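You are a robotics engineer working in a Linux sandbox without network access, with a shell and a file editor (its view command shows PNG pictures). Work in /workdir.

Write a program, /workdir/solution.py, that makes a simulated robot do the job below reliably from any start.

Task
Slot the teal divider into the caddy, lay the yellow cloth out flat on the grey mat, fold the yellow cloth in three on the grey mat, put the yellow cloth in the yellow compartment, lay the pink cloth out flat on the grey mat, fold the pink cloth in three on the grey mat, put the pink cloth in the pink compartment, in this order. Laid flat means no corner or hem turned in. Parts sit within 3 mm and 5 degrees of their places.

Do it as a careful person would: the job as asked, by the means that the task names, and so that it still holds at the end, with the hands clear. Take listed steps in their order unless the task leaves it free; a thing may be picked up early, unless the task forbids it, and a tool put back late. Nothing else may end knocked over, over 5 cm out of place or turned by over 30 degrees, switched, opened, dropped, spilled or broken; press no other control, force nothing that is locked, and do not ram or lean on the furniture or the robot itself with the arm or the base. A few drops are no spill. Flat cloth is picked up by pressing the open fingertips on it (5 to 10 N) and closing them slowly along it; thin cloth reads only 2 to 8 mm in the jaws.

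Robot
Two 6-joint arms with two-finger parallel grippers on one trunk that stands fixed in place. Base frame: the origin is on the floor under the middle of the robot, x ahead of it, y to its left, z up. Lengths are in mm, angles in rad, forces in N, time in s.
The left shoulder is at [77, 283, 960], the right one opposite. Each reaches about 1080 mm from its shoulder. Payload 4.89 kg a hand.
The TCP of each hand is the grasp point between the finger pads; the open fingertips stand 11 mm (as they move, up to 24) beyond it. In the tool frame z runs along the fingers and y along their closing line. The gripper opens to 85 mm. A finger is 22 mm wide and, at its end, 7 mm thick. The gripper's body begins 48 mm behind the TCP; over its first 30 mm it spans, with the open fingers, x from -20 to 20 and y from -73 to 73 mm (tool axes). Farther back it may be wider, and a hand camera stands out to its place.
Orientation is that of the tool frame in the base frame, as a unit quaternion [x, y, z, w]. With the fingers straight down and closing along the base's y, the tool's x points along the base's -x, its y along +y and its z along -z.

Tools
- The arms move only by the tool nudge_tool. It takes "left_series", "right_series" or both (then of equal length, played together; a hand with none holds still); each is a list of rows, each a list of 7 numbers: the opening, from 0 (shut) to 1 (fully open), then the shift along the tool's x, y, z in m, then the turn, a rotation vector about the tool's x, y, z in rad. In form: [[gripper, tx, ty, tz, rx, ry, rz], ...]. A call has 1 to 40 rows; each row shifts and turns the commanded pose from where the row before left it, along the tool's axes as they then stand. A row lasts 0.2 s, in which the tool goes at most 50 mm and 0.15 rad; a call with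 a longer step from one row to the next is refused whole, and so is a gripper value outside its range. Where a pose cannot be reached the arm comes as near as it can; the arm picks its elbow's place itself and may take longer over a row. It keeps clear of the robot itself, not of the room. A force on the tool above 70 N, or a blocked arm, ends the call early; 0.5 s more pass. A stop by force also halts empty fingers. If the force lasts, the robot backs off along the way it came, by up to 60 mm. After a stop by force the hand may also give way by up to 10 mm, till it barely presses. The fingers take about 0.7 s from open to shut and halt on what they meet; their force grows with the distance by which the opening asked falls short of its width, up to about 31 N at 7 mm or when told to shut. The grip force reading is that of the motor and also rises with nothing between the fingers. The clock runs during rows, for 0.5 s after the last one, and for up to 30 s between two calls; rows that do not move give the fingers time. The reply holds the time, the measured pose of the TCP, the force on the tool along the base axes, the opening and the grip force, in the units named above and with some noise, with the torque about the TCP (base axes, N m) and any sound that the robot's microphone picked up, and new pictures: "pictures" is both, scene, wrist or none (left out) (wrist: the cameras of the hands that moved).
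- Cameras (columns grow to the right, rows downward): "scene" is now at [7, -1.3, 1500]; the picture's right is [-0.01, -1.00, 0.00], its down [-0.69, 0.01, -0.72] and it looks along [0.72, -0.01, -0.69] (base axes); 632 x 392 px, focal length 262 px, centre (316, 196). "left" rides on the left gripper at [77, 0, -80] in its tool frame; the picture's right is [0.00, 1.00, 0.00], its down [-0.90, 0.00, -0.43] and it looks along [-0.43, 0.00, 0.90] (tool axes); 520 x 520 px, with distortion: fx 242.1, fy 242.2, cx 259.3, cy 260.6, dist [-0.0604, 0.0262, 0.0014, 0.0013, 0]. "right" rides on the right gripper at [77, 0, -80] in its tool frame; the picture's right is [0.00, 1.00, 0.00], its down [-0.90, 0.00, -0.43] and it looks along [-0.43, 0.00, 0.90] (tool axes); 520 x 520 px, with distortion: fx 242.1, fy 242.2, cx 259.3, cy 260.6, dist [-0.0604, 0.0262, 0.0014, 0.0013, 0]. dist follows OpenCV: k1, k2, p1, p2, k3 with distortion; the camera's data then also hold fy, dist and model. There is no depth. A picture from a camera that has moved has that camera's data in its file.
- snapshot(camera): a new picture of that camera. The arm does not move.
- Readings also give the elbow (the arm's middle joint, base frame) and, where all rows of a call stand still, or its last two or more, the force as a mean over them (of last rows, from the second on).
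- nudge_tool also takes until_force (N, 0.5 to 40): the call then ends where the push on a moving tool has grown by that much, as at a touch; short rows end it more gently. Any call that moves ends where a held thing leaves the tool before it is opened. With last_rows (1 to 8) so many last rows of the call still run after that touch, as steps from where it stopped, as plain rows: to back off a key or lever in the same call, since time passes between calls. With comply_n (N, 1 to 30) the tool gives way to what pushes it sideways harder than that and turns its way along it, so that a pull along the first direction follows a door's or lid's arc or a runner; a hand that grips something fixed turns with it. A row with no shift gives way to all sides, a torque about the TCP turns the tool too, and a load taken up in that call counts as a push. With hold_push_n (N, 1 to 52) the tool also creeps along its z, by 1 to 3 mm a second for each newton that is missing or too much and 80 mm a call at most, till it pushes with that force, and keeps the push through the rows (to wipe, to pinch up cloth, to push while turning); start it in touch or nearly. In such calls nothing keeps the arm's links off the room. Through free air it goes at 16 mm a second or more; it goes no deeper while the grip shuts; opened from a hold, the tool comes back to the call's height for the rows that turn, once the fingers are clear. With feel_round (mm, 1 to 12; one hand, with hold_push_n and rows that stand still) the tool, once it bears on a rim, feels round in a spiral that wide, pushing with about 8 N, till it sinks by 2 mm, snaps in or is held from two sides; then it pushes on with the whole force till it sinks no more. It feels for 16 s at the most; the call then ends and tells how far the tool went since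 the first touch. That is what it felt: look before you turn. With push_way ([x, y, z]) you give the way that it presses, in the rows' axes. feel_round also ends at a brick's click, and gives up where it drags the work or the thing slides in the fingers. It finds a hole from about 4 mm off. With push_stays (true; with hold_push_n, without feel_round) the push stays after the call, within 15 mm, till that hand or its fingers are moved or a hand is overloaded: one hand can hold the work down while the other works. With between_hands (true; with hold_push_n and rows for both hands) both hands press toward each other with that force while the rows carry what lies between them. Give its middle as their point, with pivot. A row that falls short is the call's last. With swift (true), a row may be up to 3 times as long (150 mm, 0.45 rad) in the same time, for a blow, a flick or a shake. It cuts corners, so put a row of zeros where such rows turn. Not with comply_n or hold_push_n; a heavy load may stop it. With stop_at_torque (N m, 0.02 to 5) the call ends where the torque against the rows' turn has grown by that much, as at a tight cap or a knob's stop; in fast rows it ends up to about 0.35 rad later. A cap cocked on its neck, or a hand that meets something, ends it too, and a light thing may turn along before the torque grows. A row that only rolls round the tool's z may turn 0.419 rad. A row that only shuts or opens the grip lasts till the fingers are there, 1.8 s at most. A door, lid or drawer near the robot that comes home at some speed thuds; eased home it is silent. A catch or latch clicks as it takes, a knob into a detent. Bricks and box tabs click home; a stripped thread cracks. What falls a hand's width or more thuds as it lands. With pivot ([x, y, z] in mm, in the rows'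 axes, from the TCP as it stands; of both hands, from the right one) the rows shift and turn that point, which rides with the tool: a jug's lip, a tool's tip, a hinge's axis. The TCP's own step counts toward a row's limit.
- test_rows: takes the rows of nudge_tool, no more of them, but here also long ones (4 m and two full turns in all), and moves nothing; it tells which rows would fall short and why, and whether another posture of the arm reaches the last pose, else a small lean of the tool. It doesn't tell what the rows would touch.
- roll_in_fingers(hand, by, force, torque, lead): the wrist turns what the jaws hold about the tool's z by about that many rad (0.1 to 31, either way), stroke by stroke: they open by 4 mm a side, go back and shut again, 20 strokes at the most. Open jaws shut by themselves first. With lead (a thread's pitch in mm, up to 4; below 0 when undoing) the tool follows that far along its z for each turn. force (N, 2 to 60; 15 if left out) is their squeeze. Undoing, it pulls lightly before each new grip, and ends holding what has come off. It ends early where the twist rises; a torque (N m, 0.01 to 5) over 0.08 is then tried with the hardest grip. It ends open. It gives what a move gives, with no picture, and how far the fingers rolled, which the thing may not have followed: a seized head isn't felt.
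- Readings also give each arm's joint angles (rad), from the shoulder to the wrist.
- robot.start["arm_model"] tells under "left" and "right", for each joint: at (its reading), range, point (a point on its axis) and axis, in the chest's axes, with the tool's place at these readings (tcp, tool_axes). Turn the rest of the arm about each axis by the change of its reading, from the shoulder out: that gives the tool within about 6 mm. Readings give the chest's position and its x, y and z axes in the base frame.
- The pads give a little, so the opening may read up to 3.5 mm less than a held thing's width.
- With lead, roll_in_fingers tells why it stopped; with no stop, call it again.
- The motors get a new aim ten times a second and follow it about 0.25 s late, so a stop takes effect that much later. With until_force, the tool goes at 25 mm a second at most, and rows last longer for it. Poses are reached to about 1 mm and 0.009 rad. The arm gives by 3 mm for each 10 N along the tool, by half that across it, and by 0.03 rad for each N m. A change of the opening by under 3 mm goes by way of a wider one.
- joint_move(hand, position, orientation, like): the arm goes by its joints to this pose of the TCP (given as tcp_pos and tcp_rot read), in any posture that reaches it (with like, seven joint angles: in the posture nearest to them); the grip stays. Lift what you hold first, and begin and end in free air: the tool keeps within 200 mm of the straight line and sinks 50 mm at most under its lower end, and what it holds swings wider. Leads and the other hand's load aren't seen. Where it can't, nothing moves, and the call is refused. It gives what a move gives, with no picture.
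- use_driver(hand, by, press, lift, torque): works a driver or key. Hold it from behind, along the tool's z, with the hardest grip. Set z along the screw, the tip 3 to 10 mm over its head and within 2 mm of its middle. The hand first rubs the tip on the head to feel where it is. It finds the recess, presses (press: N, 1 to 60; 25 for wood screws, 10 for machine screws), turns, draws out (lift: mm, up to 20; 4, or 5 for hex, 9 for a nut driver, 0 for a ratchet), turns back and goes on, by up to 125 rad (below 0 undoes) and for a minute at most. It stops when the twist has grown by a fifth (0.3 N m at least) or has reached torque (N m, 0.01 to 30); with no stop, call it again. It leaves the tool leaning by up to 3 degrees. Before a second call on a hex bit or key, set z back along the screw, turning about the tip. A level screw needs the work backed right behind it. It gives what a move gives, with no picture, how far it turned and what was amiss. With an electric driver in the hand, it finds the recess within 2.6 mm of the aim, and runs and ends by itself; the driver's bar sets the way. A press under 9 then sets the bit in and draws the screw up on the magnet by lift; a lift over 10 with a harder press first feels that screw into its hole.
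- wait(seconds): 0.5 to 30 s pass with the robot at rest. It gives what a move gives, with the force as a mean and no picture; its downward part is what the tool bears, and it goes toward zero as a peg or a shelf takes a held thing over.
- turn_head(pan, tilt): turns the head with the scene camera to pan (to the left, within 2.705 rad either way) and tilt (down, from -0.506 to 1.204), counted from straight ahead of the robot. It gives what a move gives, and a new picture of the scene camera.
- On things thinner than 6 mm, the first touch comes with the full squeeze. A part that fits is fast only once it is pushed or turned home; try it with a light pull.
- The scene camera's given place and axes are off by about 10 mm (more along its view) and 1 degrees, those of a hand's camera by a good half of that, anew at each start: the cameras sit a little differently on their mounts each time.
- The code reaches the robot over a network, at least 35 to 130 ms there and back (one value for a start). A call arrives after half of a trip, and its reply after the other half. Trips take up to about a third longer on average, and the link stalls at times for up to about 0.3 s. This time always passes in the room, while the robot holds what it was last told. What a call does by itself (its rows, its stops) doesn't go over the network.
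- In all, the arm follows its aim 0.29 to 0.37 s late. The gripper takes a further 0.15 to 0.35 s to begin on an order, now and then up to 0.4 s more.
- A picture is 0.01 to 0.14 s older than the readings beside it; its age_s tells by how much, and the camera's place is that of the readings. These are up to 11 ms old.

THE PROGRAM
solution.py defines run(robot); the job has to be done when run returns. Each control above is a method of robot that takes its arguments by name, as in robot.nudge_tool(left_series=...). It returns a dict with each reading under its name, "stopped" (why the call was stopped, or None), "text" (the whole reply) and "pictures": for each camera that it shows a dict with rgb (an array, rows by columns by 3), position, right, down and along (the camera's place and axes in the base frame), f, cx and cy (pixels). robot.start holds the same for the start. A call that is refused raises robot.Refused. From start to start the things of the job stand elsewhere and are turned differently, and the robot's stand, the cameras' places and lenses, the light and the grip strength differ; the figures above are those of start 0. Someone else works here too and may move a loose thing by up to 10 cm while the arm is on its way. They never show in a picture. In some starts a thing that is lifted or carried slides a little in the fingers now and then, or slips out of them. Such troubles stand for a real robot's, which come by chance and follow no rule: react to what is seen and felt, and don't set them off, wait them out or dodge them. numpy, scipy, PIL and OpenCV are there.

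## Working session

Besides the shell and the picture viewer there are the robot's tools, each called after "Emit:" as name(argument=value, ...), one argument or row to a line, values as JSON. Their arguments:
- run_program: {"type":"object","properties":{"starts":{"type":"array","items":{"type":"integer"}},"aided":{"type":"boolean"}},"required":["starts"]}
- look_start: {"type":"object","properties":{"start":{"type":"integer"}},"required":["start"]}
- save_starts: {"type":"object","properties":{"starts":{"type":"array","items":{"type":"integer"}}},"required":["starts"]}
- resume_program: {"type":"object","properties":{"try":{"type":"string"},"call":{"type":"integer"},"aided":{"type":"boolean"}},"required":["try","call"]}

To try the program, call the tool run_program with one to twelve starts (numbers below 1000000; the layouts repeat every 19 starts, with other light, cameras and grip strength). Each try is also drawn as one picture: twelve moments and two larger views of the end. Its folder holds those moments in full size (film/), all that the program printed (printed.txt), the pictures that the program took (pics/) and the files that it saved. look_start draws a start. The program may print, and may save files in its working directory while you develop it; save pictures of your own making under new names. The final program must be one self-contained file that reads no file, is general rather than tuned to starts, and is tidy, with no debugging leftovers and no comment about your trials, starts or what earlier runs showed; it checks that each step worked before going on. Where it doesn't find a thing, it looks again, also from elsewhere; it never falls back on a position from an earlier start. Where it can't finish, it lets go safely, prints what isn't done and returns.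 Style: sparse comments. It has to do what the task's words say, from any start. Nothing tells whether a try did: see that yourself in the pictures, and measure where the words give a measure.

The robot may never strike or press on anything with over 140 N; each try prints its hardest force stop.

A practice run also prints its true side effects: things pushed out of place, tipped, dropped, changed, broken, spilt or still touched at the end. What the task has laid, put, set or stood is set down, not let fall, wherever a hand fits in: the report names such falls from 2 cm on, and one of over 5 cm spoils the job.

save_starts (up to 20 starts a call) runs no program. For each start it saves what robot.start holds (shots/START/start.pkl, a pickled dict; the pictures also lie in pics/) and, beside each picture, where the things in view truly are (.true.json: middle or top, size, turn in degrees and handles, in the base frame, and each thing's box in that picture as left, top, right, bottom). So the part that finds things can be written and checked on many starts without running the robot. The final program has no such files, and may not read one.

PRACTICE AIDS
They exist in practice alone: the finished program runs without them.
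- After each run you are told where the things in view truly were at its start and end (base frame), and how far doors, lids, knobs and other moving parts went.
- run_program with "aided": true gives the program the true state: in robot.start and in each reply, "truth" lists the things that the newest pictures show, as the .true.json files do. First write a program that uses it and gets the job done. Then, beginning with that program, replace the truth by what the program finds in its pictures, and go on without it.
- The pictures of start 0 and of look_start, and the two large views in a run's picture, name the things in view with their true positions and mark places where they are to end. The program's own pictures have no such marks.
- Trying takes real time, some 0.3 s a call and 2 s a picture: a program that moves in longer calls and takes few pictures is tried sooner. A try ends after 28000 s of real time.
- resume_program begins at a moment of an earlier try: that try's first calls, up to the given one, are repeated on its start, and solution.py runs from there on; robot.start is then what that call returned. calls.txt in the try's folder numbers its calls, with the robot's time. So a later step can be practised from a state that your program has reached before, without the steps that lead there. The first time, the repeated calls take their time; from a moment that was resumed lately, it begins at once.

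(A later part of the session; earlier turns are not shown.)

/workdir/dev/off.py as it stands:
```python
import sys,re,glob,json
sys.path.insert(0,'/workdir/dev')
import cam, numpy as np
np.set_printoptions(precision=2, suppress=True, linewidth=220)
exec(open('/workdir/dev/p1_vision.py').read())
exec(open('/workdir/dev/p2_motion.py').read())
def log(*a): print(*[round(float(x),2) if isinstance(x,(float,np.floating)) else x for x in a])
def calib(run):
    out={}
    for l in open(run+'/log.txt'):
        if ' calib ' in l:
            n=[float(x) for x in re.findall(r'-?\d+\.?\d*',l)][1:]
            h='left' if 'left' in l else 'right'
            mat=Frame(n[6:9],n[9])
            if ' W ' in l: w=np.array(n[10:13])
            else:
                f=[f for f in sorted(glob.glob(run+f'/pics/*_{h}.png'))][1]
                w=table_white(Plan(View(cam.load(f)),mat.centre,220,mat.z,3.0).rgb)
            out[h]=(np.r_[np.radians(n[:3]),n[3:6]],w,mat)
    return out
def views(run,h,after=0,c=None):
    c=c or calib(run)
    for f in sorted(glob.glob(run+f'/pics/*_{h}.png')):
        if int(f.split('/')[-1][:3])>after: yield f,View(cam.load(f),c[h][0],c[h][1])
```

```bash
cd /workdir; cat dev/p4_cloth.py dev/dbg.py dev/lab.py dev/e13.py
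```

```text
# ---------------------------------------------------------------- the cloths

class Cloth:
    GRIP = 0.5  # least opening that counts as cloth in the jaws

    def __init__(self, table, name):
        self.table, self.arms, self.name = table, table.arms, name
        self.place = None

    def on_mat(self, point, margin=0.0):
        return bool((abs(self.table.mat.local(point)) < MAT_SIDE / 2 - margin).all())

    def find(self):
        table = self.table
        sheet = table.search(lambda view: find_sheet(view, self.name, table.mat.centre, np.array([420, 650]),
                                                     table.mat.z + 10, table.caddy, 2.5), ((0, 0), (0, 250), (150, 100)))
        if sheet is None:
            raise Failed(f'the {self.name} cloth was not found')
        self.place = sheet.frame.centre

    def look(self):
        """The cloth as the nearer hand's camera sees it from above."""
        arms, mat = self.arms, self.table.mat
        for attempt in range(6):
            if self.place is None:
                self.find()
            h = 'left' if self.place[1] > mat.centre[1] + 60 else 'right'
            z = mat.z + (1 if self.on_mat(self.place) else 10)
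            aside = Pose(mat.point(0, 330 * -SIDE[h] + min(mat.local(self.place)[1] * -SIDE[h], 0) * -SIDE[h], 260))
            arms.rise(HANDS, mat.z + 110)
            arms.travel(**{h: camera_on(at(self.place, z), 0, 330, 5), OTHER[h]: aside})
            sheet = find_sheet(arms.look(h), self.name, self.place, 260, z, self.table.caddy)
            if sheet is None:
                self.place = None
                continue
            centred = np.linalg.norm(at(sheet.frame.centre - self.place, 0)) < 60
            self.place = sheet.frame.centre
            if centred:
                log('sheet', self.name, sheet.frame.centre, sheet.frame.yaw, sheet.size, np.sqrt(sheet.area),
                    np.array([[sheet.squareness(e, s) for s in (-1, 1)] + [sheet.edge_length(e)] for e in (-1, 1)]).ravel())
                return sheet
        raise Failed(f'the {self.name} cloth could not be seen')

    def is_flat(self, sheet):
        corners = [(end, side) for end in (-1, 1) for side in (-1, 1)]
        return (np.sqrt(sheet.area) > 0.975 * CLOTH and all(sheet.squareness(*c) > 0.88 for c in corners)
                and all(self.on_mat(sheet.corner(*c), 4) for c in corners))

    def pinch_pose(self, h, point, edge_yaw, gap):
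        """Closes across the cloth's edge; to reach far, it leans about the closing line and turns a little."""
        options = []
        for turn in (0, -15, 15, -30, 30, -45, 45):
            yaw = edge_yaw - 90 * SIDE[h] + turn
            pose = self.arms.tips_at(h, point, yaw, gap, way=heading(yaw))
            options.append((np.linalg.norm(pose.lean) + 0.3 * abs(turn), pose))
        return min(options, key=lambda o: o[0])[1]

    def pinch(self, poses):
        """Presses the open fingertips on the cloth at these poses and closes them; True if every hand has cloth."""
        arms = self.arms
        back = {h: -p.rot.apply(UP) for h, p in poses.items()}
        arms.go(**{h: p.moved(8 * back[h]) for h, p in poses.items()}, step=8, until_force=3)
        arms.go(**{h: [arms.aim[h]] * 5 for h in poses}, hold_push_n=7)
        log('pressed', [(arms.measured(h).tip - p.tip, arms.force(h)) for h, p in poses.items()])
        gaps = [*np.arange(max(p.gap for p in poses.values()) - 4, 0, -4), 0, 0, 0, 0]
        arms.go(**{h: [arms.aim[h].but(gap=g).moved(0.01 * k * back[h]) for k, g in enumerate(gaps)] for h in poses},
                hold_push_n=7)
        arms.go(**{h: arms.aim[h].moved(14 * UP) for h in poses}, step=7)
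        log('pinched', [arms.width(h) for h in poses])
        if min(arms.width(h) for h in poses) < self.GRIP:
            return False
        for h in poses:
            arms.holding[h] = self.GRIP
        return True

    def drop_grip(self):
        arms = self.arms
        arms.holding = {h: None for h in HANDS}
        arms.go(**{h: arms.aim[h].but(gap=40) for h in HANDS})

    def take_edge(self, sheet, end, inset, gap, aside):
        """Pinches the two corners at this end; returns how each hand is turned against the edge."""
        arms = self.arms
        corners = {h: sheet.corner(end, SIDE[h]) for h in HANDS}
        edge = Frame(corners['right'], bearing(corners['left'] - corners['right']) - 90)
        poses = {}
        for h in HANDS:
            for more in range(0, 40, 2):
                point = corners[h] - end * (inset + more) * edge.u - SIDE[h] * (aside + 0.5 * more) * edge.v
                pose = self.pinch_pose(h, at(point, self.table.mat.z + 2), edge.yaw, gap)
                pads = [point + pose.rot.apply([x, y * (gap / 2 + 1), 0]) for x in (-8, 8) for y in (-1, 1)]
                if sheet.covers(pads).min() > 0.5:
                    break
            poses[h] = pose
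            log('take', h, corners[h], more, pose.yaw, pose.lean)
        arms.travel(**{h: p.moved(-p.rot.apply(UP) * 30 + 90 * UP) for h, p in poses.items()})
        arms.travel(**{h: p.moved(-p.rot.apply(UP) * (25 if self.on_mat(p.pos) else 45)) for h, p in poses.items()})
        if not self.pinch(poses):
            self.drop_grip()
            return False
        self.end = end
        self.turn = {h: poses[h].yaw - edge.yaw for h in HANDS}
        self.span = np.linalg.norm(at(poses['left'].tip - poses['right'].tip, 0))
        self.inset = inset
        return True

    def both(self, frame, path, **options):
        """Carries the held edge through (u, height) points of a frame, the hands `span` apart."""
        return self.arms.go(**{h: [self.arms.tips_at(h, frame.point(u, SIDE[h] * self.span / 2, z), frame.yaw + self.turn[h],
                                                     way=heading(frame.yaw + self.turn[h]))
                                   for u, z in path] for h in HANDS}, **options)

    def stretch(self, frame, u, z):
        self.span = CLOTH - 10
        self.both(frame, [(u, z)], step=2.5, until_force=2.5)
        tips = [self.arms.aim[h].tip for h in HANDS]
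        self.span = np.linalg.norm(tips[0] - tips[1]) - 1
        log('span', self.span, [self.arms.force(h) for h in HANDS])

    def let_go(self, outward, gap):
        """Opens so that the inner fingers stand still and the outer ones smooth the pinched hem outward."""
        arms = self.arms
        arms.holding = {h: None for h in HANDS}
        paths = {}
        for h in HANDS:
            pose = arms.aim[h]
            way = pose.rot.apply([0, 1, 0])
            way = way * np.sign(way @ outward)
            paths[h] = [pose.but(gap=g).moved(way * g / 2) for g in np.arange(5, gap + 1, 5)]
            paths[h] = [p.moved(UP * (pose.tip[2] - p.tip[2])) for p in paths[h]]
            paths[h] += [paths[h][-1].moved(0.01 * UP)] * 2
        arms.go(**paths)
        arms.go(**{h: arms.aim[h].moved(70 * UP) for h in HANDS}, step=25)

    def lay(self, sheet):
        """Lifts the cloth by its best edge, pulls it taut and draws it out over the mat."""
        arms, mat = self.arms, self.table.mat
        end = max((-1, 1), key=lambda e: min(sheet.squareness(e, s) for s in (-1, 1)) + sheet.edge_length(e) / 1000)
        neat = self.on_mat(sheet.frame.centre)
        if not self.take_edge(sheet, end, *((22, 32, 17) if neat else (28, 40, 20))):
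            return
        middle = (arms.aim['left'].tip + arms.aim['right'].tip) / 2
        here = Frame(at(middle, mat.z), arms.aim['left'].yaw - self.turn['left'])
        hang = CLOTH - self.inset - 10
        self.both(here, [(-10 * end, 50), (-90 * end, hang + 45)], step=25)
        self.both(mat, [(-165 * end, hang + 45)], step=30)
        self.stretch(mat, -165 * end, hang + 45)
        arms.look('scene')
        last = (CLOTH / 2 - self.inset - 14) * end
        self.both(mat, [(-165 * end, hang + 10), (-110 * end, hang - 30), (5 * end, hang / 2), (last - 15 * end, 20), (last, 8)], step=25)
        arms.go(**{h: [arms.aim[h]] * 5 for h in HANDS}, hold_push_n=2)
        log('laid', [(arms.measured(h).tip, arms.force(h)) for h in HANDS])
        self.let_go(end * mat.u, 45)
        self.place = mat.centre

    def spread(self):
        for _ in range(3):
            sheet = self.look()
            if self.is_flat(sheet):
                return sheet
            self.lay(sheet)
        return self.look()

np.set_printoptions(precision=2, suppress=True, linewidth=220)
_LOG = []
_ARMS = []


def log(*a):
    t = _ARMS[0].now.get('time_s', 0) if _ARMS else 0
    with open('log.txt', 'a') as f:
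        print('%6.1f' % t, *[round(float(x), 2) if isinstance(x, (float, np.floating)) else x for x in a], file=f)


def truth(arms, name):
    t = [t for t in arms.robot.snapshot(camera='scene').get('truth', []) if name + ' cloth' == t['name']]
    if t:
        c = np.array(t[0].get('corners', np.zeros((4, 3))))
        log('truth', t[0]['centre'], c.astype(int).tolist(), 'top', t[0].get('top_z'), 'sides', np.linalg.norm(c - np.roll(c, 1, 0), axis=1).round())


def oblique(arms, mat, yaw=90):
    arms.rise(HANDS, mat.z + 110)
    arms.travel(left=Pose(mat.point(0, 330, 260)), right=camera_on(mat.point(0, 0, 0), yaw, 330, 58))
    arms.look('right')

_STARTS = [[675, 360, 1068], [623, 295, 1084], [541, 146, 1078], [589, 283, 1037], [675, 317, 1024], [499, 255, 1059], [650, 356, 1052], [632, 245, 1060], [645, 264, 1060], [645, 321, 1013], [672, 332, 1015], [657, 360, 1041], [528, 345, 1024], [673, 359, 1022], [652, 234, 1034], [585, 375, 999], [658, 262, 1034], [687, 314, 1036], [522, 206, 1085]]


def layout(robot):
    return int(np.argmin(np.linalg.norm(np.array(_STARTS) - robot.start['left_tcp_pos'], axis=1)))


def thing(reply, name):
    return [t for t in reply['truth'] if t['name'] == name][0]

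class Lab:
    def __init__(self, robot):
        self.robot = robot
        self.arms = Arms(robot); _ARMS.append(self.arms)
        self.mat = Frame(thing(robot.start, 'grey mat')['top'], 0)

    def corners(self, name, reply):
        t = thing(reply, name + ' cloth')
        c = np.array(t['corners']); d = c - c.mean(0)
        k = {(e, s): c[np.argmax(d[:, 0] / np.ptp(d[:, 0]) * e + d[:, 1] / np.ptp(d[:, 1]) * s)] for e in (-1, 1) for s in (-1, 1)}
        n = np.linalg.norm
        log('TRUTH', self.mat.local(c).astype(int).tolist(), 'z', [int(p[2] - 743) for p in c], 'top', t['top_z'] - 743,
            'sides', n(c - np.roll(c, 1, 0), axis=1).round())
        return k

    def shots(self):
        for h in HANDS: self.arms.look(h)

    def survey(self, name, centre=None):
        arms, mat = self.arms, self.mat
        centre = mat.centre if centre is None else centre
        arms.rise(HANDS, mat.z + 110)
        arms.travel(left=Pose(mat.point(0, 330, 260)))if centre is not mat.centre else None
        arms.travel(left=Pose(mat.point(0, 330, 260)), right=camera_on(centre, 35, 330, 32))
        self.reply = self.robot.snapshot(camera='right')
        return self.corners(name, self.reply)

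    def pose(self, h, point, gap=0, lean=np.zeros(3)):
        way = heading(self.yaw[h]); way = way * np.sign(way @ self.arms.outward(h, point))
        return self.arms.tips_at(h, point, self.yaw[h], gap, lean, way=way if self.keep_level else None)

    def grab(self, pts, gap, force=9, roll=0):
        arms = self.arms
        self.keep_level = True
        out = self.out
        poses = {h: self.pose(h, pts[h], gap, -roll * out[h]) for h in HANDS}
        arms.travel(**{h: [p.moved(100 * UP), p.moved(40 * UP)] for h, p in poses.items()})
        arms.go(**{h: p.moved(4 * UP) for h, p in poses.items()}, step=12)
        todo = list(HANDS)
        for attempt in range(3):
            arms.go(**{h: [arms.aim[h]] * 10 for h in todo}, hold_push_n=force)
            z = [(arms.measured(h).tip[2] - self.mat.z).round(1) for h in todo]
            gaps = [*np.arange(gap - 4, 0, -4), 0, 0, 0]
            arms.go(**{h: [arms.aim[h].but(gap=g).moved(-out[h] * (gap - g) / 2 + 0.01 * i * UP) for i, g in enumerate(gaps)] for h in todo}, hold_push_n=force)
            arms.go(**{h: arms.aim[h].moved(10 * UP) for h in todo}, step=10)
            log('pinched', [(h, float(k), arms.width(h)) for h, k in zip(todo, z)])
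            todo = [h for h in todo if arms.width(h) < 1]
            if not todo: break
            arms.go(**{h: [poses[h].moved(12 * UP - 6 * out[h])] * 3 + [poses[h].moved(3 * UP - 6 * out[h])] for h in todo})
        else:
            raise Failed('pinch')
        self.span = np.linalg.norm(arms.aim['left'].tip - arms.aim['right'].tip)
        self.edge = Frame(at((arms.aim['left'].tip + arms.aim['right'].tip) / 2, self.mat.z), bearing(arms.aim['left'].tip - arms.aim['right'].tip) - 90)

    def take(self, a, b, end, mode, gap, flap, aside, z, **kw):
        self.mode, self.end, self.gap, self.flap, self.aside = mode, end, gap, flap, aside
        edge = Frame(at((a + b) / 2, self.mat.z), bearing(a - b) - 90)
        turn = {'across': 90, 'along': 0, 'diag': 45}[mode]
        self.turn = {h: -SIDE[h] * (turn if mode != 'diag' else 45 * end) for h in HANDS}
        self.yaw = {h: edge.yaw + self.turn[h] for h in HANDS}
        self.o = {h: np.array([end * np.sin(np.radians(turn)), SIDE[h] * np.cos(np.radians(turn))]) for h in HANDS}
        self.out = out = {h: self.o[h][0] * edge.u + self.o[h][1] * edge.v for h in HANDS}
        side = {h: {'across': SIDE[h] * edge.v, 'along': end * edge.u, 'diag': 0 * UP}[mode] for h in HANDS}
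        self.grab({h: at(c - out[h] * (flap + gap / 2) - side[h] * aside, z) for h, c in zip(HANDS, (a, b))}, gap, **kw)
        self.inset = {'across': flap + gap / 2, 'along': aside, 'diag': (flap + gap / 2) * 0.7}[mode]

    def both(self, frame, path, **kw):
        self.yaw = {h: frame.yaw + self.turn[h] for h in HANDS}
        self.keep_level = False
        full = [tuple(p) + (0, 0)[len(p) - 2:] for p in path]
        return self.arms.go(**{h: [self.pose(h, frame.point(u * self.end, SIDE[h] * (self.span / 2 + dv), z), 0, lean * self.end * frame.u)
                                   for u, z, dv, lean in full] for h in HANDS}, **kw)

    def press_open(self, out, gap, more):
        arms = self.arms
        arms.go(**{h: [arms.aim[h]] * 6 for h in HANDS}, hold_push_n=5)
        log('down', [float(round(arms.measured(h).tip[2] - self.mat.z, 1)) for h in HANDS])
        arms.go(**{h: [arms.aim[h].but(gap=g).moved(out[h] * g * 0.5 + more * g / gap + 0.01 * i * UP) for i, g in enumerate([*range(5, gap + 1, 5), gap, gap])] for h in HANDS}, hold_push_n=5)
        arms.rise(HANDS, self.mat.z + 55)

    def lay(self, style, stretch, lean=0):
        arms, mat, end = self.arms, self.mat, self.end
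        hang = CLOTH - self.inset - self.gap / 2
        self.both(self.edge, [(-10, 50), (-90, hang + 45)], step=35)
        self.both(mat, [(-165, hang + 45)], step=40)
        if stretch:
            self.span = 250
            self.both(mat, [(-165, hang + 45)], step=4, until_force=1.5)
            self.span = np.linalg.norm(arms.aim['left'].tip - arms.aim['right'].tip) - 4
        log('span', self.span)
        ou, ov = abs(self.o['left'])
        last = CLOTH / 2 - self.inset - ou * self.gap / 2 - 8 * ou
        top = self.flap + 6
        self.both(mat, [(-165, hang + 10), (-120, hang - 30, 0, lean / 2), (-10, hang / 2, 0, lean), (last - 20, top + 12, 0, lean), (last + 8 * ou, top, 0, lean)], step=30)
        if style == 'R1':
            self.both(mat, [(last - 14 * ou, 12, -12 * ov, lean), (last, 5, -2 * ov)], step=8)
        if style == 'R3':
            self.both(mat, [(last + 4, 9, 0, lean), (last, 6)], step=8)
        self.press_open({h: self.o[h][0] * mat.u + self.o[h][1] * mat.v for h in HANDS}, 40, 8 * end * mat.u)

    def fold(self, k, end, mode, gap, flap, aside, lean, depth, base):
        arms = self.arms
        a, b = k[end, 1], k[end, -1]
        frame = Frame(at((a + b) / 2, self.mat.z), self.yaw0)
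        self.take(a, b, end, mode, gap, flap, aside, 744)
        ou, ov = abs(self.o['left'])
        s = self.inset + ou * gap / 2
        r = depth - s
        z = base + 3 + 0.12 * lean
        self.both(frame, [(-s - 6, 22), (-depth + 0.5 * r, 0.75 * r), (-depth, 0.88 * r, 0, lean / 3), (-depth - 0.55 * r, 0.7 * r, 0, lean * 0.8), (-depth - r + 8, z + 12, 0, lean), (-depth - r + 4, z + 3, 0, lean)], step=12)
        self.shots()
        fwd = -end * frame.u
        arms.go(**{h: [arms.aim[h].but(gap=g).moved(UP * g / 2 * np.sin(np.radians(lean)) * ou) for g in (10, 20, 28, 28, 28)] for h in HANDS})
        self.shots()
        arms.go(**{h: [arms.aim[h].moved(fwd * 0.7 * lean + UP * (25 - 0.4 * lean)), arms.aim[h].moved(fwd * lean + 60 * UP)] for h in HANDS}, step=10)

    def fold_under(self, k, end, depth, base):
        arms = self.arms
        a, b = k[end, 1], k[end, -1]
        frame = Frame(at((a + b) / 2, self.mat.z), self.yaw0)
        self.take(a, b, end, 'across', 32, depth - 16, 22, 744)
        r = depth - 16
        self.both(frame, [(-depth - 25, 25), (-2 * depth + 25, r - 5), (-2 * depth - 8, r + 8), (-2 * depth + 10, r + 4), (-2 * depth + 0.7 * r, 0.7 * r, 0, -20), (-2 * depth + r - 2, base + 10, 0, -45)], step=12)
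        self.shots()
        arms.go(**{h: [arms.aim[h].but(gap=g).moved(UP * g / 3) for g in (10, 20, 20, 20)] for h in HANDS})
        self.shots()
        fwd = end * frame.u
        arms.go(**{h: [arms.aim[h].moved(fwd * 35 + UP * 5), arms.aim[h].moved(fwd * 50 + 60 * UP)] for h in HANDS}, step=10)

    def store(self, a, b, target, gap, flap, force, roll):
        arms, mat = self.arms, self.mat
        self.take(a, b, 1, 'along', gap, flap, 0, 746, force=force, roll=roll)
        self.shots()
        self.both(self.edge, [(0, 90)], step=20)
        arms.look('scene')
        for t in np.linspace(0.25, 1, 4):
            f = Frame(at(self.edge.centre + t * (target - self.edge.centre), mat.z), self.edge.yaw + t * (90 - self.edge.yaw))
            log('carry', self.both(f, [(0, 90)], step=30), [(arms.width(h), arms.aim[h].lean.round()) for h in HANDS])
        arms.look('scene')
        log('lower', self.both(f, [(0, 30), (0, 16, -8), (0, 12, -2)], step=12, until_force=4))
        self.shots()
        self.press_open({h: SIDE[h] * f.v for h in HANDS}, 25, 0 * UP)

def run(robot):
    lab = Lab(robot)
    D, A = ('diag', 32, 35, 0, 'R1', 0), ('across', 32, 20, 24, 'R3', 45)
    F1, F2, F3, F4, F5, F6 = ('across', 30, 4, 28, 0), ('across', 30, 4, 28, 50), ('diag', 32, 16, 0, 0), ('diag', 32, 16, 0, 50), ('along', 32, 6, 12, 50), None
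    C1, C2, C3 = (40, 12, 9, 0), (38, -4, 9, 7), (60, 10, 13, 0)
    V = {1: (D, 25, 0, F1, C1), 4: (D, 32, 0, F2, C2), 5: (D, 25, 25, F3, C3), 6: (A, 25, 0, F4, C1),
         8: (A, 20, 0, F5, C2), 11: (A, 25, 25, F6, C3), 14: (D, 20, 0, F2, C3), 16: (A, 32, 0, F6, C2)}
    first, flap, lean, fold, carry = V[layout(robot)]
    log('VARIANT', V[layout(robot)])
    k = lab.corners('yellow', robot.start)
    lab.take(k[1, 1], k[1, -1], 1, *first[:4], 746)
    lab.lay(first[4], True, first[5])
    k = lab.survey('yellow')
    lab.take(k[-1, 1], k[-1, -1], -1, 'diag', 32, flap, 0, 744)
    lab.lay('R1', False, lean)
    k = lab.survey('yellow')
    lab.yaw0 = bearing(k[1, 1] + k[-1, 1] - k[1, -1] - k[-1, -1]) - 90
    f = Frame(np.mean(list(k.values()), 0), lab.yaw0)
    for end, depth, base in ((-1, 84, 2), (1, 86, 4)):
        if fold: lab.fold(k, end, *fold, depth, base)
        else: lab.fold_under(k, end, depth, base)
        lab.survey('yellow')
    centre = np.array(thing(lab.reply, 'yellow cloth')['centre'])
    f = Frame(f.point(f.local(centre)[0], 0), f.yaw)
    lab.store(f.point(0, 130), f.point(0, -130), lab.mat.point(5, -390), *carry)
    lab.survey('yellow', lab.mat.point(5, -390))
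```

```bash
cd /workdir; cat dev/lg.sh dev/crop.py /tmp/b.py dev/caps.py; ls runs/018_start11 runs/018_start11/pics | head -60; dev/lg.sh 018 'down|span' 170 | sed -n 1,200p | grep -A28 -E "start11|start16" | head -90
```

```text
#!/bin/bash
# lg.sh RUN [grep -v pattern]
for d in $(ls -d runs/$1_start* | sort -t t -k3 -n); do echo "== $d"; sed 's/np.float64//g; s/array//g; s/; the commanded.*//; s/stopped: stopped in/stop/; s/  */ /g; s/[][(),'"'"']//g' $d/log.txt | grep -Ev "${2:-@@@}" | cut -c1-${3:-150}; done
import sys,cv2,numpy as np
# crop.py cols scale x0 y0 x1 y1 files (pictures are turned upright)
cols,sc=int(sys.argv[1]),float(sys.argv[2]); x0,y0,x1,y1=map(int,sys.argv[3:7]); ims=[]
for f in sys.argv[7:]:
    im=cv2.imread(f)[y0:y1,x0:x1][::-1,::-1]; im=cv2.resize(im,None,fx=sc,fy=sc,interpolation=cv2.INTER_CUBIC)
    im=np.clip(255*(im/255.)**0.75,0,255).astype(np.uint8)
    cv2.putText(im,f.split('/')[-1][:-4],(3,12),0,0.45,(0,0,255),1); ims.append(im)
h,w=ims[0].shape[:2]; W=np.zeros((h*((len(ims)+cols-1)//cols),w*cols,3),np.uint8)
for k,i in enumerate(ims): W[k//cols*h:k//cols*h+h,k%cols*w:k%cols*w+w]=i
cv2.imwrite('v/a.png',W)
import glob,json,sys,numpy as np,subprocess
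def surveys(run):
    return [f for f in sorted(glob.glob(run+'/pics/*_right.png'))[1:] if json.load(open(f[:-3]+'json'))['position'][2]>985]
r=sys.argv[1]; fs=[]
S=sorted(glob.glob(f'runs/{r}_start*'),key=lambda s:int(s.split('start')[1]))
for k in map(int,sys.argv[2:]):
    for d in S:
        s=surveys(d); fs.append(s[min(k,len(s)-1)])
subprocess.run(['python3','dev/crop.py','4','1.15','85','60','435','330']+fs)
exec(open('/workdir/dev/off.py').read())
import pickle
class R0: pass
r=R0(); r.start=pickle.load(open('/workdir/shots/0/start.pkl','rb')); arms=Arms(r)
def links(h,pose):
    z=pose.rot.apply(UP); S=arms.shoulder[h]; W=pose.pos-242*z; w=W-S
    ahead=heading(bearing(w)+SIDE[h]*np.degrees(np.arcsin(134/np.hypot(*w[:2])))); inw=-SIDE[h]*left_of(ahead)
    a5=unit(np.cross(z,left_of(ahead))); p5=W-100*a5; p4=p5-127*inw
    d=np.array([(p4-S)@ahead,(p4-S)[2]]); L=min(np.linalg.norm(d),816.9)
    ang=np.arctan2(d[1],d[0])+np.arccos((425**2+L*L-392**2)/(2*425*L))
    e=S+425*(np.cos(ang)*ahead+np.sin(ang)*UP); y=pose.rot.apply([0,1,0]); hw=12+pose.gap*0.35
    return {'upper':(S+138*inw,e+138*inw,50),'elbow':(e+150*inw,e-10*inw,58),'fore':(e+7*inw,p4,39),'w1':(p4-15*inw,p5,42),'w2':(p5-30*a5,W,42),
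        'w3':(W-30*z,pose.pos-100*z,42),'grip':(pose.pos-65*z-(hw+15)*y,pose.pos-65*z+(hw+15)*y,24),'cam':(pose.pos+pose.rot.apply([40,0,-100]),pose.pos+pose.rot.apply([77,0,-95]),24),'fing':(pose.pos-50*z,pose.tip-10*z,16)}
T=np.linspace(0,1,14)[:,None]
def clear(pl,pr):
    A,B=links('left',pl),links('right',pr); best=(1e9,)
    for n,(a,b,ra) in A.items():
        P=a+(b-a)*T
        for m,(c,d,rb) in B.items():
            t=np.clip((P-c)@(d-c)/((d-c)@(d-c)),0,1)[:,None]
            best=min(best,(round(float(np.linalg.norm(P-c-t*(d-c),axis=1).min()-ra-rb)),n,m))
    return best
if __name__=='__main__':
    s=r.start
    print(links('left',arms.aim['left'])['fore'],s['left_elbow'])
    # the carry of run 018
    for mat in ((660,-25),(660,25),(610,-75),(710,-75)):
        for t in (0,.25,.5,.75,1):
            f=Frame((mat[0],mat[1]-390*t,742),90*t)
            P={h:arms.tips_at(h,f.point(0,SIDE[h]*75,90),f.yaw) for h in HANDS}
            print(mat,t,clear(P['left'],P['right']),P['left'].lean.round())
    for span in (100,120,140):
      for yaw in (45,90,0):
        print(span,yaw,clear(*[arms.tips_at(h,np.array([660,0+SIDE[h]*span/2,745.]),-SIDE[h]*yaw) for h in HANDS]))
runs/018_start11:
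calls.txt
film
film.png
log.txt
pics
printed.txt
solution.py

runs/018_start11/pics:
000_left.json
000_left.png
000_right.json
000_right.png
000_scene.json
000_scene.png
021_right.json
021_right.png
041_right.json
041_right.png
051_left.json
051_left.png
052_right.json
052_right.png
054_left.json
054_left.png
055_right.json
055_right.png
060_right.json
060_right.png
070_left.json
070_left.png
071_right.json
071_right.png
073_left.json
073_left.png
074_right.json
074_right.png
079_right.json
079_right.png
086_left.json
086_left.png
087_right.json
087_right.png
090_scene.json
090_scene.png
096_scene.json
096_scene.png
098_left.json
098_left.png
099_right.json
099_right.png
106_right.json
106_right.png
== runs/018_start11
 0.0 VARIANT across 32 20 24 R3 45 25 25 None 60 10 13 0
 0.0 TRUTH 42 200 38 383 -123 386 -122 204 z 15 20 2 2 top 46.0 sides 165. 183. 162. 182.
 11.2 pinched left 3.2 1.6 right 3.6 2.9
 19.4 stop row 9 left hand: the force on the tool changed by as much as was asked
 36.9 TRUTH 124 -120 126 120 -122 110 -114 -149 z 0 0 4 1 top 17.0 sides 240. 240. 248. 259.
 48.7 pinched left 1.1 2.3 right 1.5 1.6
 69.9 TRUTH 106 -115 121 131 -133 121 -120 -132 z 0 1 5 0 top 13.0 sides 227. 246. 254. 253.
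 81.6 pinched left 1.3 2.0 right 1.3 2.1
 95.5 TRUTH 97 -120 116 124 -40 116 -31 -132 z 0 1 9 1 top 28.0 sides 129. 245. 156. 248.
 106.8 pinched left 1.6 3.5 right 1.9 2.0
 120.3 TRUTH 50 -131 20 123 -46 118 -24 -138 z 8 13 0 2 top 28.0 sides  75. 256. 67. 257.
 131.9 pinched left 0.2 3.2 right 2.5 3.5
 135.7 carry True 3.2 0. 0. 0. 3.1 0. 0. 0.
 137.2 carry True 3.2 0. 0. 0. 3.1 0. 0. 0.
 139.3 carry False 3.2 0. 0. 0. 3.1 -0. 0. 0.
 141.3 carry False 3.2  1. -2. 0. 3.1 -0. -0. 0.
 143.2 lower False
 154.0 TRUTH 131 -328 -58 -222 -102 -277 76 -365 z 19 27 3 30 top 53.0 sides  67. 217. 74. 200.
== runs/018_start14
 0.0 VARIANT diag 32 35 0 R1 0 20 0 across 30 4 28 50 60 10 13 0
 0.0 TRUTH 10 193 7 376 -154 380 -154 198 z 15 20 2 2 top 46.0 sides 165. 183. 162. 182.
 11.2 pinched left 3.4 1.8 right 3.3 1.6
 18.4 stop row 8 left hand: the force on the tool changed by as much as was asked
 34.1 TRUTH 129 100 -92 124 -108 -128 62 -123 z 0 1 4 12 top 27.0 sides 233. 222. 253. 170.
 46.2 pinched left 1.2 2.1 right 1.1 1.6
 65.8 TRUTH 121 -121 123 128 -131 119 -107 -104 z 0 0 2 2 top 19.0 sides 229. 249. 254. 224.
 77.0 pinched left 1.4 2.0 right 1.4 2.2
 88.9 TRUTH 121 -121 123 128 -40 121 -21 -130 z 0 0 8 13 top 34.0 sides 143. 249. 163. 252.
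--
== runs/018_start16
 0.0 VARIANT across 32 20 24 R3 45 32 0 None 38 -4 9 7
 0.0 TRUTH 107 234 73 414 -86 390 -55 211 z 15 20 2 2 top 46.0 sides 164. 183. 162. 182.
 11.4 pinched left 3.1 2.3 right 3.5 2.0
 19.1 stop row 9 left hand: the force on the tool changed by as much as was asked
 35.2 TRUTH 133 -111 127 120 -121 111 -115 -146 z 9 0 3 5 top 12.0 sides 250. 231. 248. 257.
 46.3 pinched left 1.2 2.0 right 1.3 0.2
 54.1 pinched right 1.4 1.9
 73.3 TRUTH 110 -107 119 136 -98 93 -134 -97 z 0 0 0 0 top 16.0 sides 244. 243. 221. 193.
 84.8 pinched left 1.3 1.7 right 1.3 2.1
 99.2 TRUTH 117 138 -1 127 -45 -103 107 -108 z 0 4 7 -1 top 20.0 sides 246. 119. 234. 152.
 110.4 pinched left 1.7 1.8 right 2.0 2.7
 124.5 TRUTH 37 133 -19 150 -58 -98 5 -119 z 3 0 0 4 top 41.0 sides 254. 59. 251. 67.
 135.0 pinched left 3.9 2.0 right 2.6 2.3
 138.7 carry True 2.0 0. 0. 0. 2.0 0. 0. 0.
 140.5 carry True 2.0 0. 0. 0. 2.0 0. 0. 0.
 142.2 carry False 2.0  0. -0. 0. 2.0  0. -0. 0.
 144.1 carry True 2.0  10. -20. 0. 2.0 0. 0. 0.
 148.3 lower True
 160.9 TRUTH 113 -328 -120 -315 -91 -424 110 -432 z 4 4 13 5 top 38.0 sides 104. 233. 113. 201.
```

```bash
cd /workdir; python3 dev/crop.py 2 2.2 85 60 435 330 runs/018_start11/pics/021_right.png runs/018_start11/pics/041_right.png runs/018_start11/pics/060_right.png runs/018_start11/pics/079_right.png
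```

```text
(no output)
```

View /workdir/v/a.png

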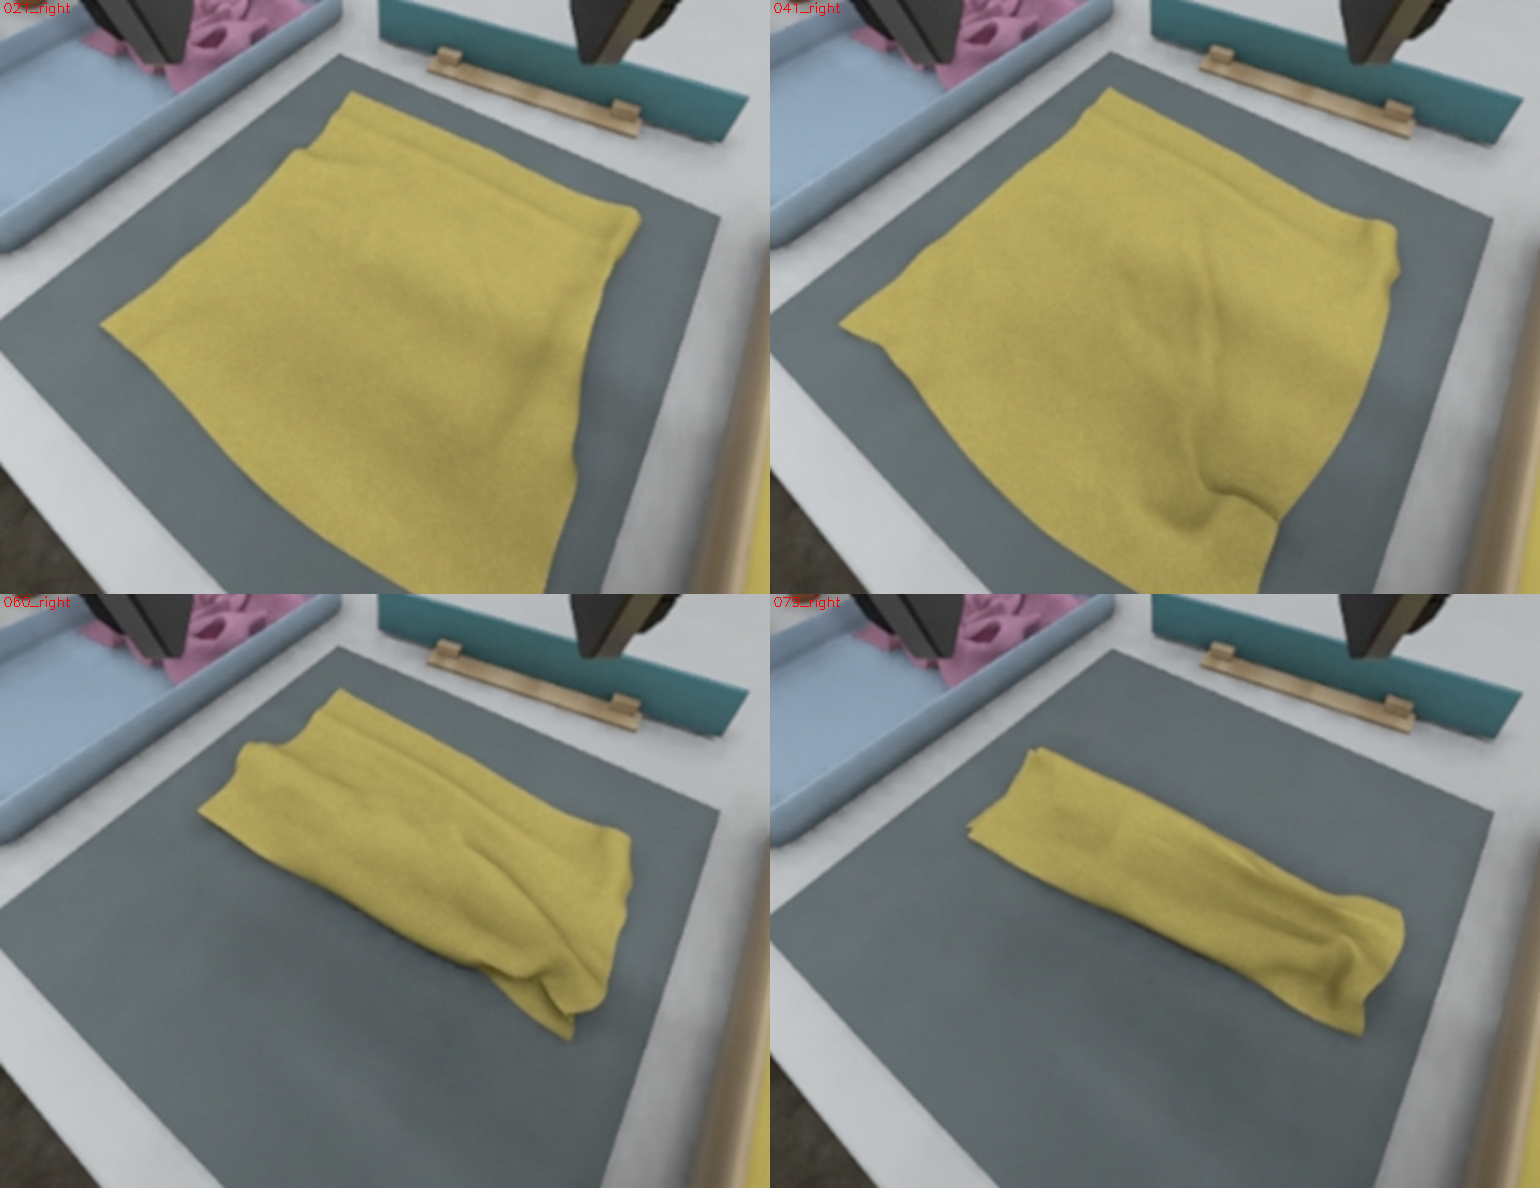

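View /workdir/start0/pics/000_scene.png

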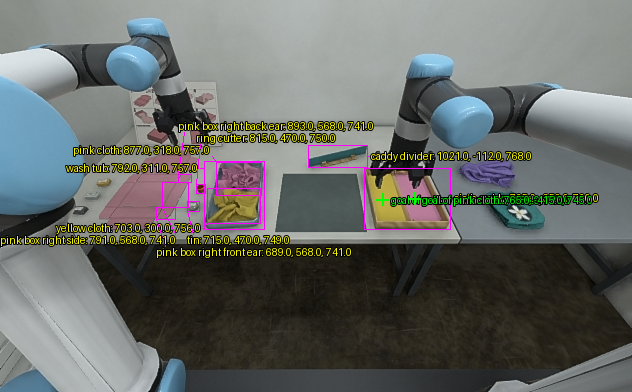

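```bash
cd /workdir; grep -l -E "left the tool|LOST" runs/*/log.txt runs/*/printed.txt runs/*/calls.txt 2>/dev/null; grep -H -B2 -A2 -E "left the tool|LOST" runs/*/log.txt | cut -c1-220 | head -80; ls -d runs/* | wc -l; head -30 runs/018_start11/calls.txt; cat runs/018_start11/printed.txt; cat dev/off.py dev/sheets.py
```

```text
runs/010_start12/log.txt
runs/012_start0/log.txt
runs/012_start12/log.txt
runs/012_start7/log.txt
runs/017_start5/log.txt
runs/017_start8/log.txt
runs/018_start5/log.txt
runs/018_start6/log.txt
runs/018_start8/log.txt
runs/010_start12/log.txt-  50.1   standing [957.53  83.33 767.08] -84.2 299.41
runs/010_start12/log.txt-  60.7 closed 5.0 [-0.06  0.01  0.27] [0.0, 0.01, 0.03]
runs/010_start12/log.txt:  63.2    LOST ['right'] [0.0] time_s: 63.2
runs/010_start12/log.txt-left_tcp_pos: [482.4, 438.4, 1050.5]
runs/010_start12/log.txt-left_tcp_rot: [0.001, 1.0, 0.001, 0.0]
--
runs/012_start0/log.txt-  51.1    stopped: stopped in row 3 (right hand): the force on the tool changed by as much as was asked; the commanded pose now lies on the row's line, as far along as the tool got
runs/012_start0/log.txt-  52.7 pressed [(array([-0.49,  0.24, 20.29]), array([0.02, 0.2 , 0.12])), (array([ 0.42, -8.65, 34.15]), array([-0.45, -1.65,  5.2 ]))]
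runs/012_start0/log.txt:  57.5    stopped: stopped in row 5 (right hand): the held thing left the tool; the commanded pose is now the measured one
runs/012_start0/log.txt-  58.6 pinched [31.6, 0.1]
runs/012_start0/log.txt-  64.8 sheet yellow [708.56 304.36 750.51] 5.51 [194.13 187.  ] 171.64 [  0.8    0.85 174.04   0.97   0.92 184.84]
--
runs/012_start0/log.txt-  72.3    stopped: stopped in row 3 (right hand): the force on the tool changed by as much as was asked; the commanded pose now lies on the row's line, as far along as the tool got
runs/012_start0/log.txt-  74.0 pressed [(array([ 1.15,  0.45, 20.59]), array([-0.06,  0.12, -0.07])), (array([ 2.62, -7.58, 33.57]), array([-0.3 , -1.85,  5.5 ]))]
runs/012_start0/log.txt:  76.9    stopped: stopped in row 4 (right hand): the held thing left the tool; the commanded pose is now the measured one
runs/012_start0/log.txt-  78.6 pinched [32.0, 0.0]
runs/012_start0/log.txt-  84.0 sheet yellow [706.64 306.27 750.51] 5.16 [194.75 186.52] 171.47 [  0.8    0.85 174.93   0.96   0.96 184.14]
--
runs/012_start12/log.txt-  49.7    stopped: stopped in row 3 (right hand): the force on the tool changed by as much as was asked; the commanded pose now lies on the row's line, as far along as the tool got
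runs/012_start12/log.txt-  51.4 pressed [(array([ 0.32, -0.13, 19.12]), array([ 0.22,  0.11, -0.14])), (array([ -2.59, -11.56,  34.06]), array([-0.95, -1.4 ,  5.36]))]
runs/012_start12/log.txt:  54.1    stopped: stopped in row 4 (right hand): the held thing left the tool; the commanded pose is now the measured one
runs/012_start12/log.txt-  55.9 pinched [31.9, 0.0]
runs/012_start12/log.txt-  61.7 sheet yellow [690.27 378.48 750.08] -1.18 [191.23 185.23] 170.29 [  0.79   0.84 172.01   0.96   0.93 183.  ]
--
runs/012_start12/log.txt-  68.5    stopped: stopped in row 2 (right hand): the force on the tool changed by as much as was asked; the commanded pose now lies on the row's line, as far along as the tool got
runs/012_start12/log.txt-  70.3 pressed [(array([-0.09, -1.06, 27.22]), array([0.34, 0.11, 0.1 ])), (array([ -3.85, -14.52,  36.45]), array([-0.56, -1.5 ,  5.47]))]
runs/012_start12/log.txt:  76.3    stopped: stopped in row 2 (right hand): the held thing left the tool; the commanded pose is now the measured one
runs/012_start12/log.txt-  76.3 pinched [0.8, 0.0]
runs/012_start12/log.txt-  82.1 sheet yellow [707.77 378.48 750.08] 0.0 [188. 187.] 171.9 [  0.79   0.85 169.07   0.95   0.9  185.17]
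--
runs/012_start7/log.txt-  85.6 take right [ 602.77 -164.08  741.38] 0 88.56 [0. 0. 0.]
runs/012_start7/log.txt-  94.3 pressed [(array([1.06, 0.26, 2.82]), array([0.77, 0.04, 1.63])), (array([ 3.31, -0.59,  1.12]), array([-0.81, -0.55,  4.83]))]
runs/012_start7/log.txt: 101.2    stopped: stopped in row 2 (left hand): the held thing left the tool; the commanded pose is now the measured one
runs/012_start7/log.txt- 101.2 pinched [0.4, 2.1]
runs/012_start7/log.txt- 107.7 sheet yellow [703.14 -38.98 741.38] 1.19 [229.64 255.64] 223.13 [  0.94   0.91 237.84   0.84   0.85 226.06]
--
runs/017_start5/log.txt-  30.4 TRUTH centre [  5.   -10.25] z [2, 1, 9, 9] top 24.0 near/far/right/left [248. 209. 220. 231.]
runs/017_start5/log.txt-  38.0 pressed [('left', array([-0.6, -1.1, -0.7]), array([-1.82, -0.85,  8.32])), ('right', array([ 0.2,  0.7, -0.6]), array([-0.61, -0.81,  6.73]))]
runs/017_start5/log.txt:  41.9    stopped: stopped in row 1 (left hand): the held thing left the tool; the commanded pose is now the measured one
runs/017_start5/log.txt-  41.9 pinched [('left', 0.0), ('right', 2.5)]
runs/017_start5/log.txt-  46.2 pressed [('left', array([ 6.6, -0.1, -0.9]), array([-0.9 ,  0.93,  7.97]))]
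--
runs/017_start8/log.txt-  32.2 TRUTH centre [ -5.75 -12.75] z [5, 1, 12, 7] top 33.0 near/far/right/left [259. 234. 206. 227.]
runs/017_start8/log.txt-  38.9 pressed [('left', array([ 0.2, -0.3, -0.7]), array([-1.52,  1.05,  8.31])), ('right', array([-0.3, -0.7, -0.7]), array([-1.39, -0.79,  8.26]))]
runs/017_start8/log.txt:  42.9    stopped: stopped in row 1 (right hand): the held thing left the tool; the commanded pose is now the measured one
runs/017_start8/log.txt-  42.9 pinched [('left', 2.1), ('right', 0.0)]
runs/017_start8/log.txt-  47.1 pressed [('right', array([-1.1,  5. , -0.8]), array([-1.58, -0.54,  7.66]))]
--
runs/018_start5/log.txt-  73.2 pinched [('left', 1.3, 2.1), ('right', 1.9, 1.5)]
runs/018_start5/log.txt-  86.1 TRUTH [[117, -119], [106, 131], [-28, 115], [-20, -113]] z [4, 12, 9, 9] top 30.0 sides [137. 250. 135. 228.]
runs/018_start5/log.txt:  97.1    stopped: stopped in row 1 (left hand): the held thing left the tool; the commanded pose is now the measured one
runs/018_start5/log.txt-  97.1 pinched [('left', 1.4, 0.0), ('right', 1.3, 2.1)]
runs/018_start5/log.txt: 105.4    stopped: stopped in row 1 (left hand): the held thing left the tool; the commanded pose is now the measured one
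runs/018_start5/log.txt- 105.4 pinched [('left', 1.3, 0.0)]
runs/018_start5/log.txt- 113.4 pinched [('left', 1.2, 0.1)]
--
runs/018_start6/log.txt-  57.5 down [1.4, 8.3]
runs/018_start6/log.txt-  65.1 TRUTH [[122, -124], [124, 134], [-122, 122], [-121, -129]] z [0, 1, 2, 1] top 13.0 sides [243. 258. 246. 251.]
runs/018_start6/log.txt:  76.3    stopped: stopped in row 1 (right hand): the held thing left the tool; the commanded pose is now the measured one
runs/018_start6/log.txt-  76.3 pinched [('left', 1.4, 2.0), ('right', 1.2, 0.2)]
runs/018_start6/log.txt-  84.0 pinched [('right', 1.3, 1.3)]
runs/018_start6/log.txt:  86.9    stopped: stopped in row 12 (right hand): the held thing left the tool; the commanded pose is now the measured one
runs/018_start6/log.txt-  95.8 TRUTH [[121, -123], [122, 135], [-53, 126], [-68, -118]] z [0, 1, 8, 4] top 22.0 sides [189. 258. 175. 244.]
runs/018_start6/log.txt: 106.2    stopped: stopped in row 1 (left hand): the held thing left the tool; the commanded pose is now the measured one
runs/018_start6/log.txt- 106.2 pinched [('left', 1.2, 0.2), ('right', 1.3, 2.1)]
runs/018_start6/log.txt- 113.9 pinched [('left', 1.2, 1.6)]
runs/018_start6/log.txt: 117.6    stopped: stopped in row 15 (left hand): the held thing left the tool; the commanded pose is now the measured one
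runs/018_start6/log.txt- 124.8 TRUTH [[35, 125], [-51, 127], [-68, -118], [21, -130]] z [0, 7, 3, 0] top 34.0 sides [255.  86. 246.  90.]
runs/018_start6/log.txt- 136.6 pinched [('left', 1.5, 2.9), ('right', 1.6, 2.6)]
--
runs/018_start8/log.txt-  79.0 pinched [('left', 1.5, 2.1), ('right', 1.7, 2.5)]
runs/018_start8/log.txt-  93.2 TRUTH [[108, -115], [120, 137], [-7, 125], [9, -121]] z [0, 7, 0, 4] top 31.0 sides [ 99. 252. 128. 247.]
runs/018_start8/log.txt: 103.9    stopped: stopped in row 1 (left hand): the held thing left the tool; the commanded pose is now the measured one
runs/018_start8/log.txt- 103.9 pinched [('left', 1.3, 0.0), ('right', 1.3, 2.2)]
runs/018_start8/log.txt- 111.9 pinched [('left', 1.4, 1.9)]
58
1 3.5 s nudge_tool
2 4.8 s nudge_tool
3 7.6 s nudge_tool
4 10.3 s nudge_tool
5 11.2 s nudge_tool
6 13.7 s nudge_tool
7 16.9 s nudge_tool
8 19.4 s nudge_tool
9 24.0 s nudge_tool
10 27.2 s nudge_tool
11 29.1 s nudge_tool
12 31.8 s nudge_tool
13 32.7 s nudge_tool
14 33.8 s nudge_tool
15 36.9 s nudge_tool
16 36.9 s snapshot
17 40.3 s nudge_tool
18 41.6 s nudge_tool
19 44.3 s nudge_tool
20 47.6 s nudge_tool
21 48.7 s nudge_tool
22 51.2 s nudge_tool
23 53.6 s nudge_tool
24 57.1 s nudge_tool
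25 60.3 s nudge_tool
26 62.2 s nudge_tool
27 65.0 s nudge_tool
28 65.8 s nudge_tool
29 67.0 s nudge_tool
30 69.9 s nudge_tool
import sys,re,glob,json
sys.path.insert(0,'/workdir/dev')
import cam, numpy as np
np.set_printoptions(precision=2, suppress=True, linewidth=220)
exec(open('/workdir/dev/p1_vision.py').read())
exec(open('/workdir/dev/p2_motion.py').read())
def log(*a): print(*[round(float(x),2) if isinstance(x,(float,np.floating)) else x for x in a])
def calib(run):
    out={}
    for l in open(run+'/log.txt'):
        if ' calib ' in l:
            n=[float(x) for x in re.findall(r'-?\d+\.?\d*',l)][1:]
            h='left' if 'left' in l else 'right'
            mat=Frame(n[6:9],n[9])
            if ' W ' in l: w=np.array(n[10:13])
            else:
                f=[f for f in sorted(glob.glob(run+f'/pics/*_{h}.png'))][1]
                w=table_white(Plan(View(cam.load(f)),mat.centre,220,mat.z,3.0).rgb)
            out[h]=(np.r_[np.radians(n[:3]),n[3:6]],w,mat)
    return out
def views(run,h,after=0,c=None):
    c=c or calib(run)
    for f in sorted(glob.glob(run+f'/pics/*_{h}.png')):
        if int(f.split('/')[-1][:3])>after: yield f,View(cam.load(f),c[h][0],c[h][1])
# plan views of the last N hand pictures around a point
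exec(open('/workdir/dev/off.py').read())
def plan_img(v,c,z,half=190,res=0.8):
    p=Plan(v,np.array(c,float),half,z,res)
    return np.clip(p.rgb*215,0,255).astype(np.uint8).transpose(1,0,2)[::-1,::-1].copy()
def grid(ims,cols,out='v/a.png'):
    h=max(i.shape[0] for i in ims); w=max(i.shape[1] for i in ims)
    W=np.zeros((h*((len(ims)+cols-1)//cols),w*min(cols,len(ims)),3),np.uint8)
    for k,i in enumerate(ims): W[k//cols*h:k//cols*h+i.shape[0],k%cols*w:k%cols*w+i.shape[1]]=i
    cv2.imwrite(out,W[...,::-1])
def label(im,t): cv2.putText(im,t,(4,14),0,0.45,(255,0,0),1); return im
if __name__=='__main__':
    ims=[]
    for a in sys.argv[2:]:
        run,*rest=a.split(':'); run='runs/'+run; c=calib(run if len(rest)<2 else 'runs/'+rest[1])
        vs=[(f,v) for f,v in views(run,'right',22,c)]
        for f,v in vs[-int(rest[0]):]:
            ims.append(label(plan_img(v,c['right'][2].centre,c['right'][2].z+1),f[5:].replace('/pics','')))
    grid(ims,int(sys.argv[1]))
```

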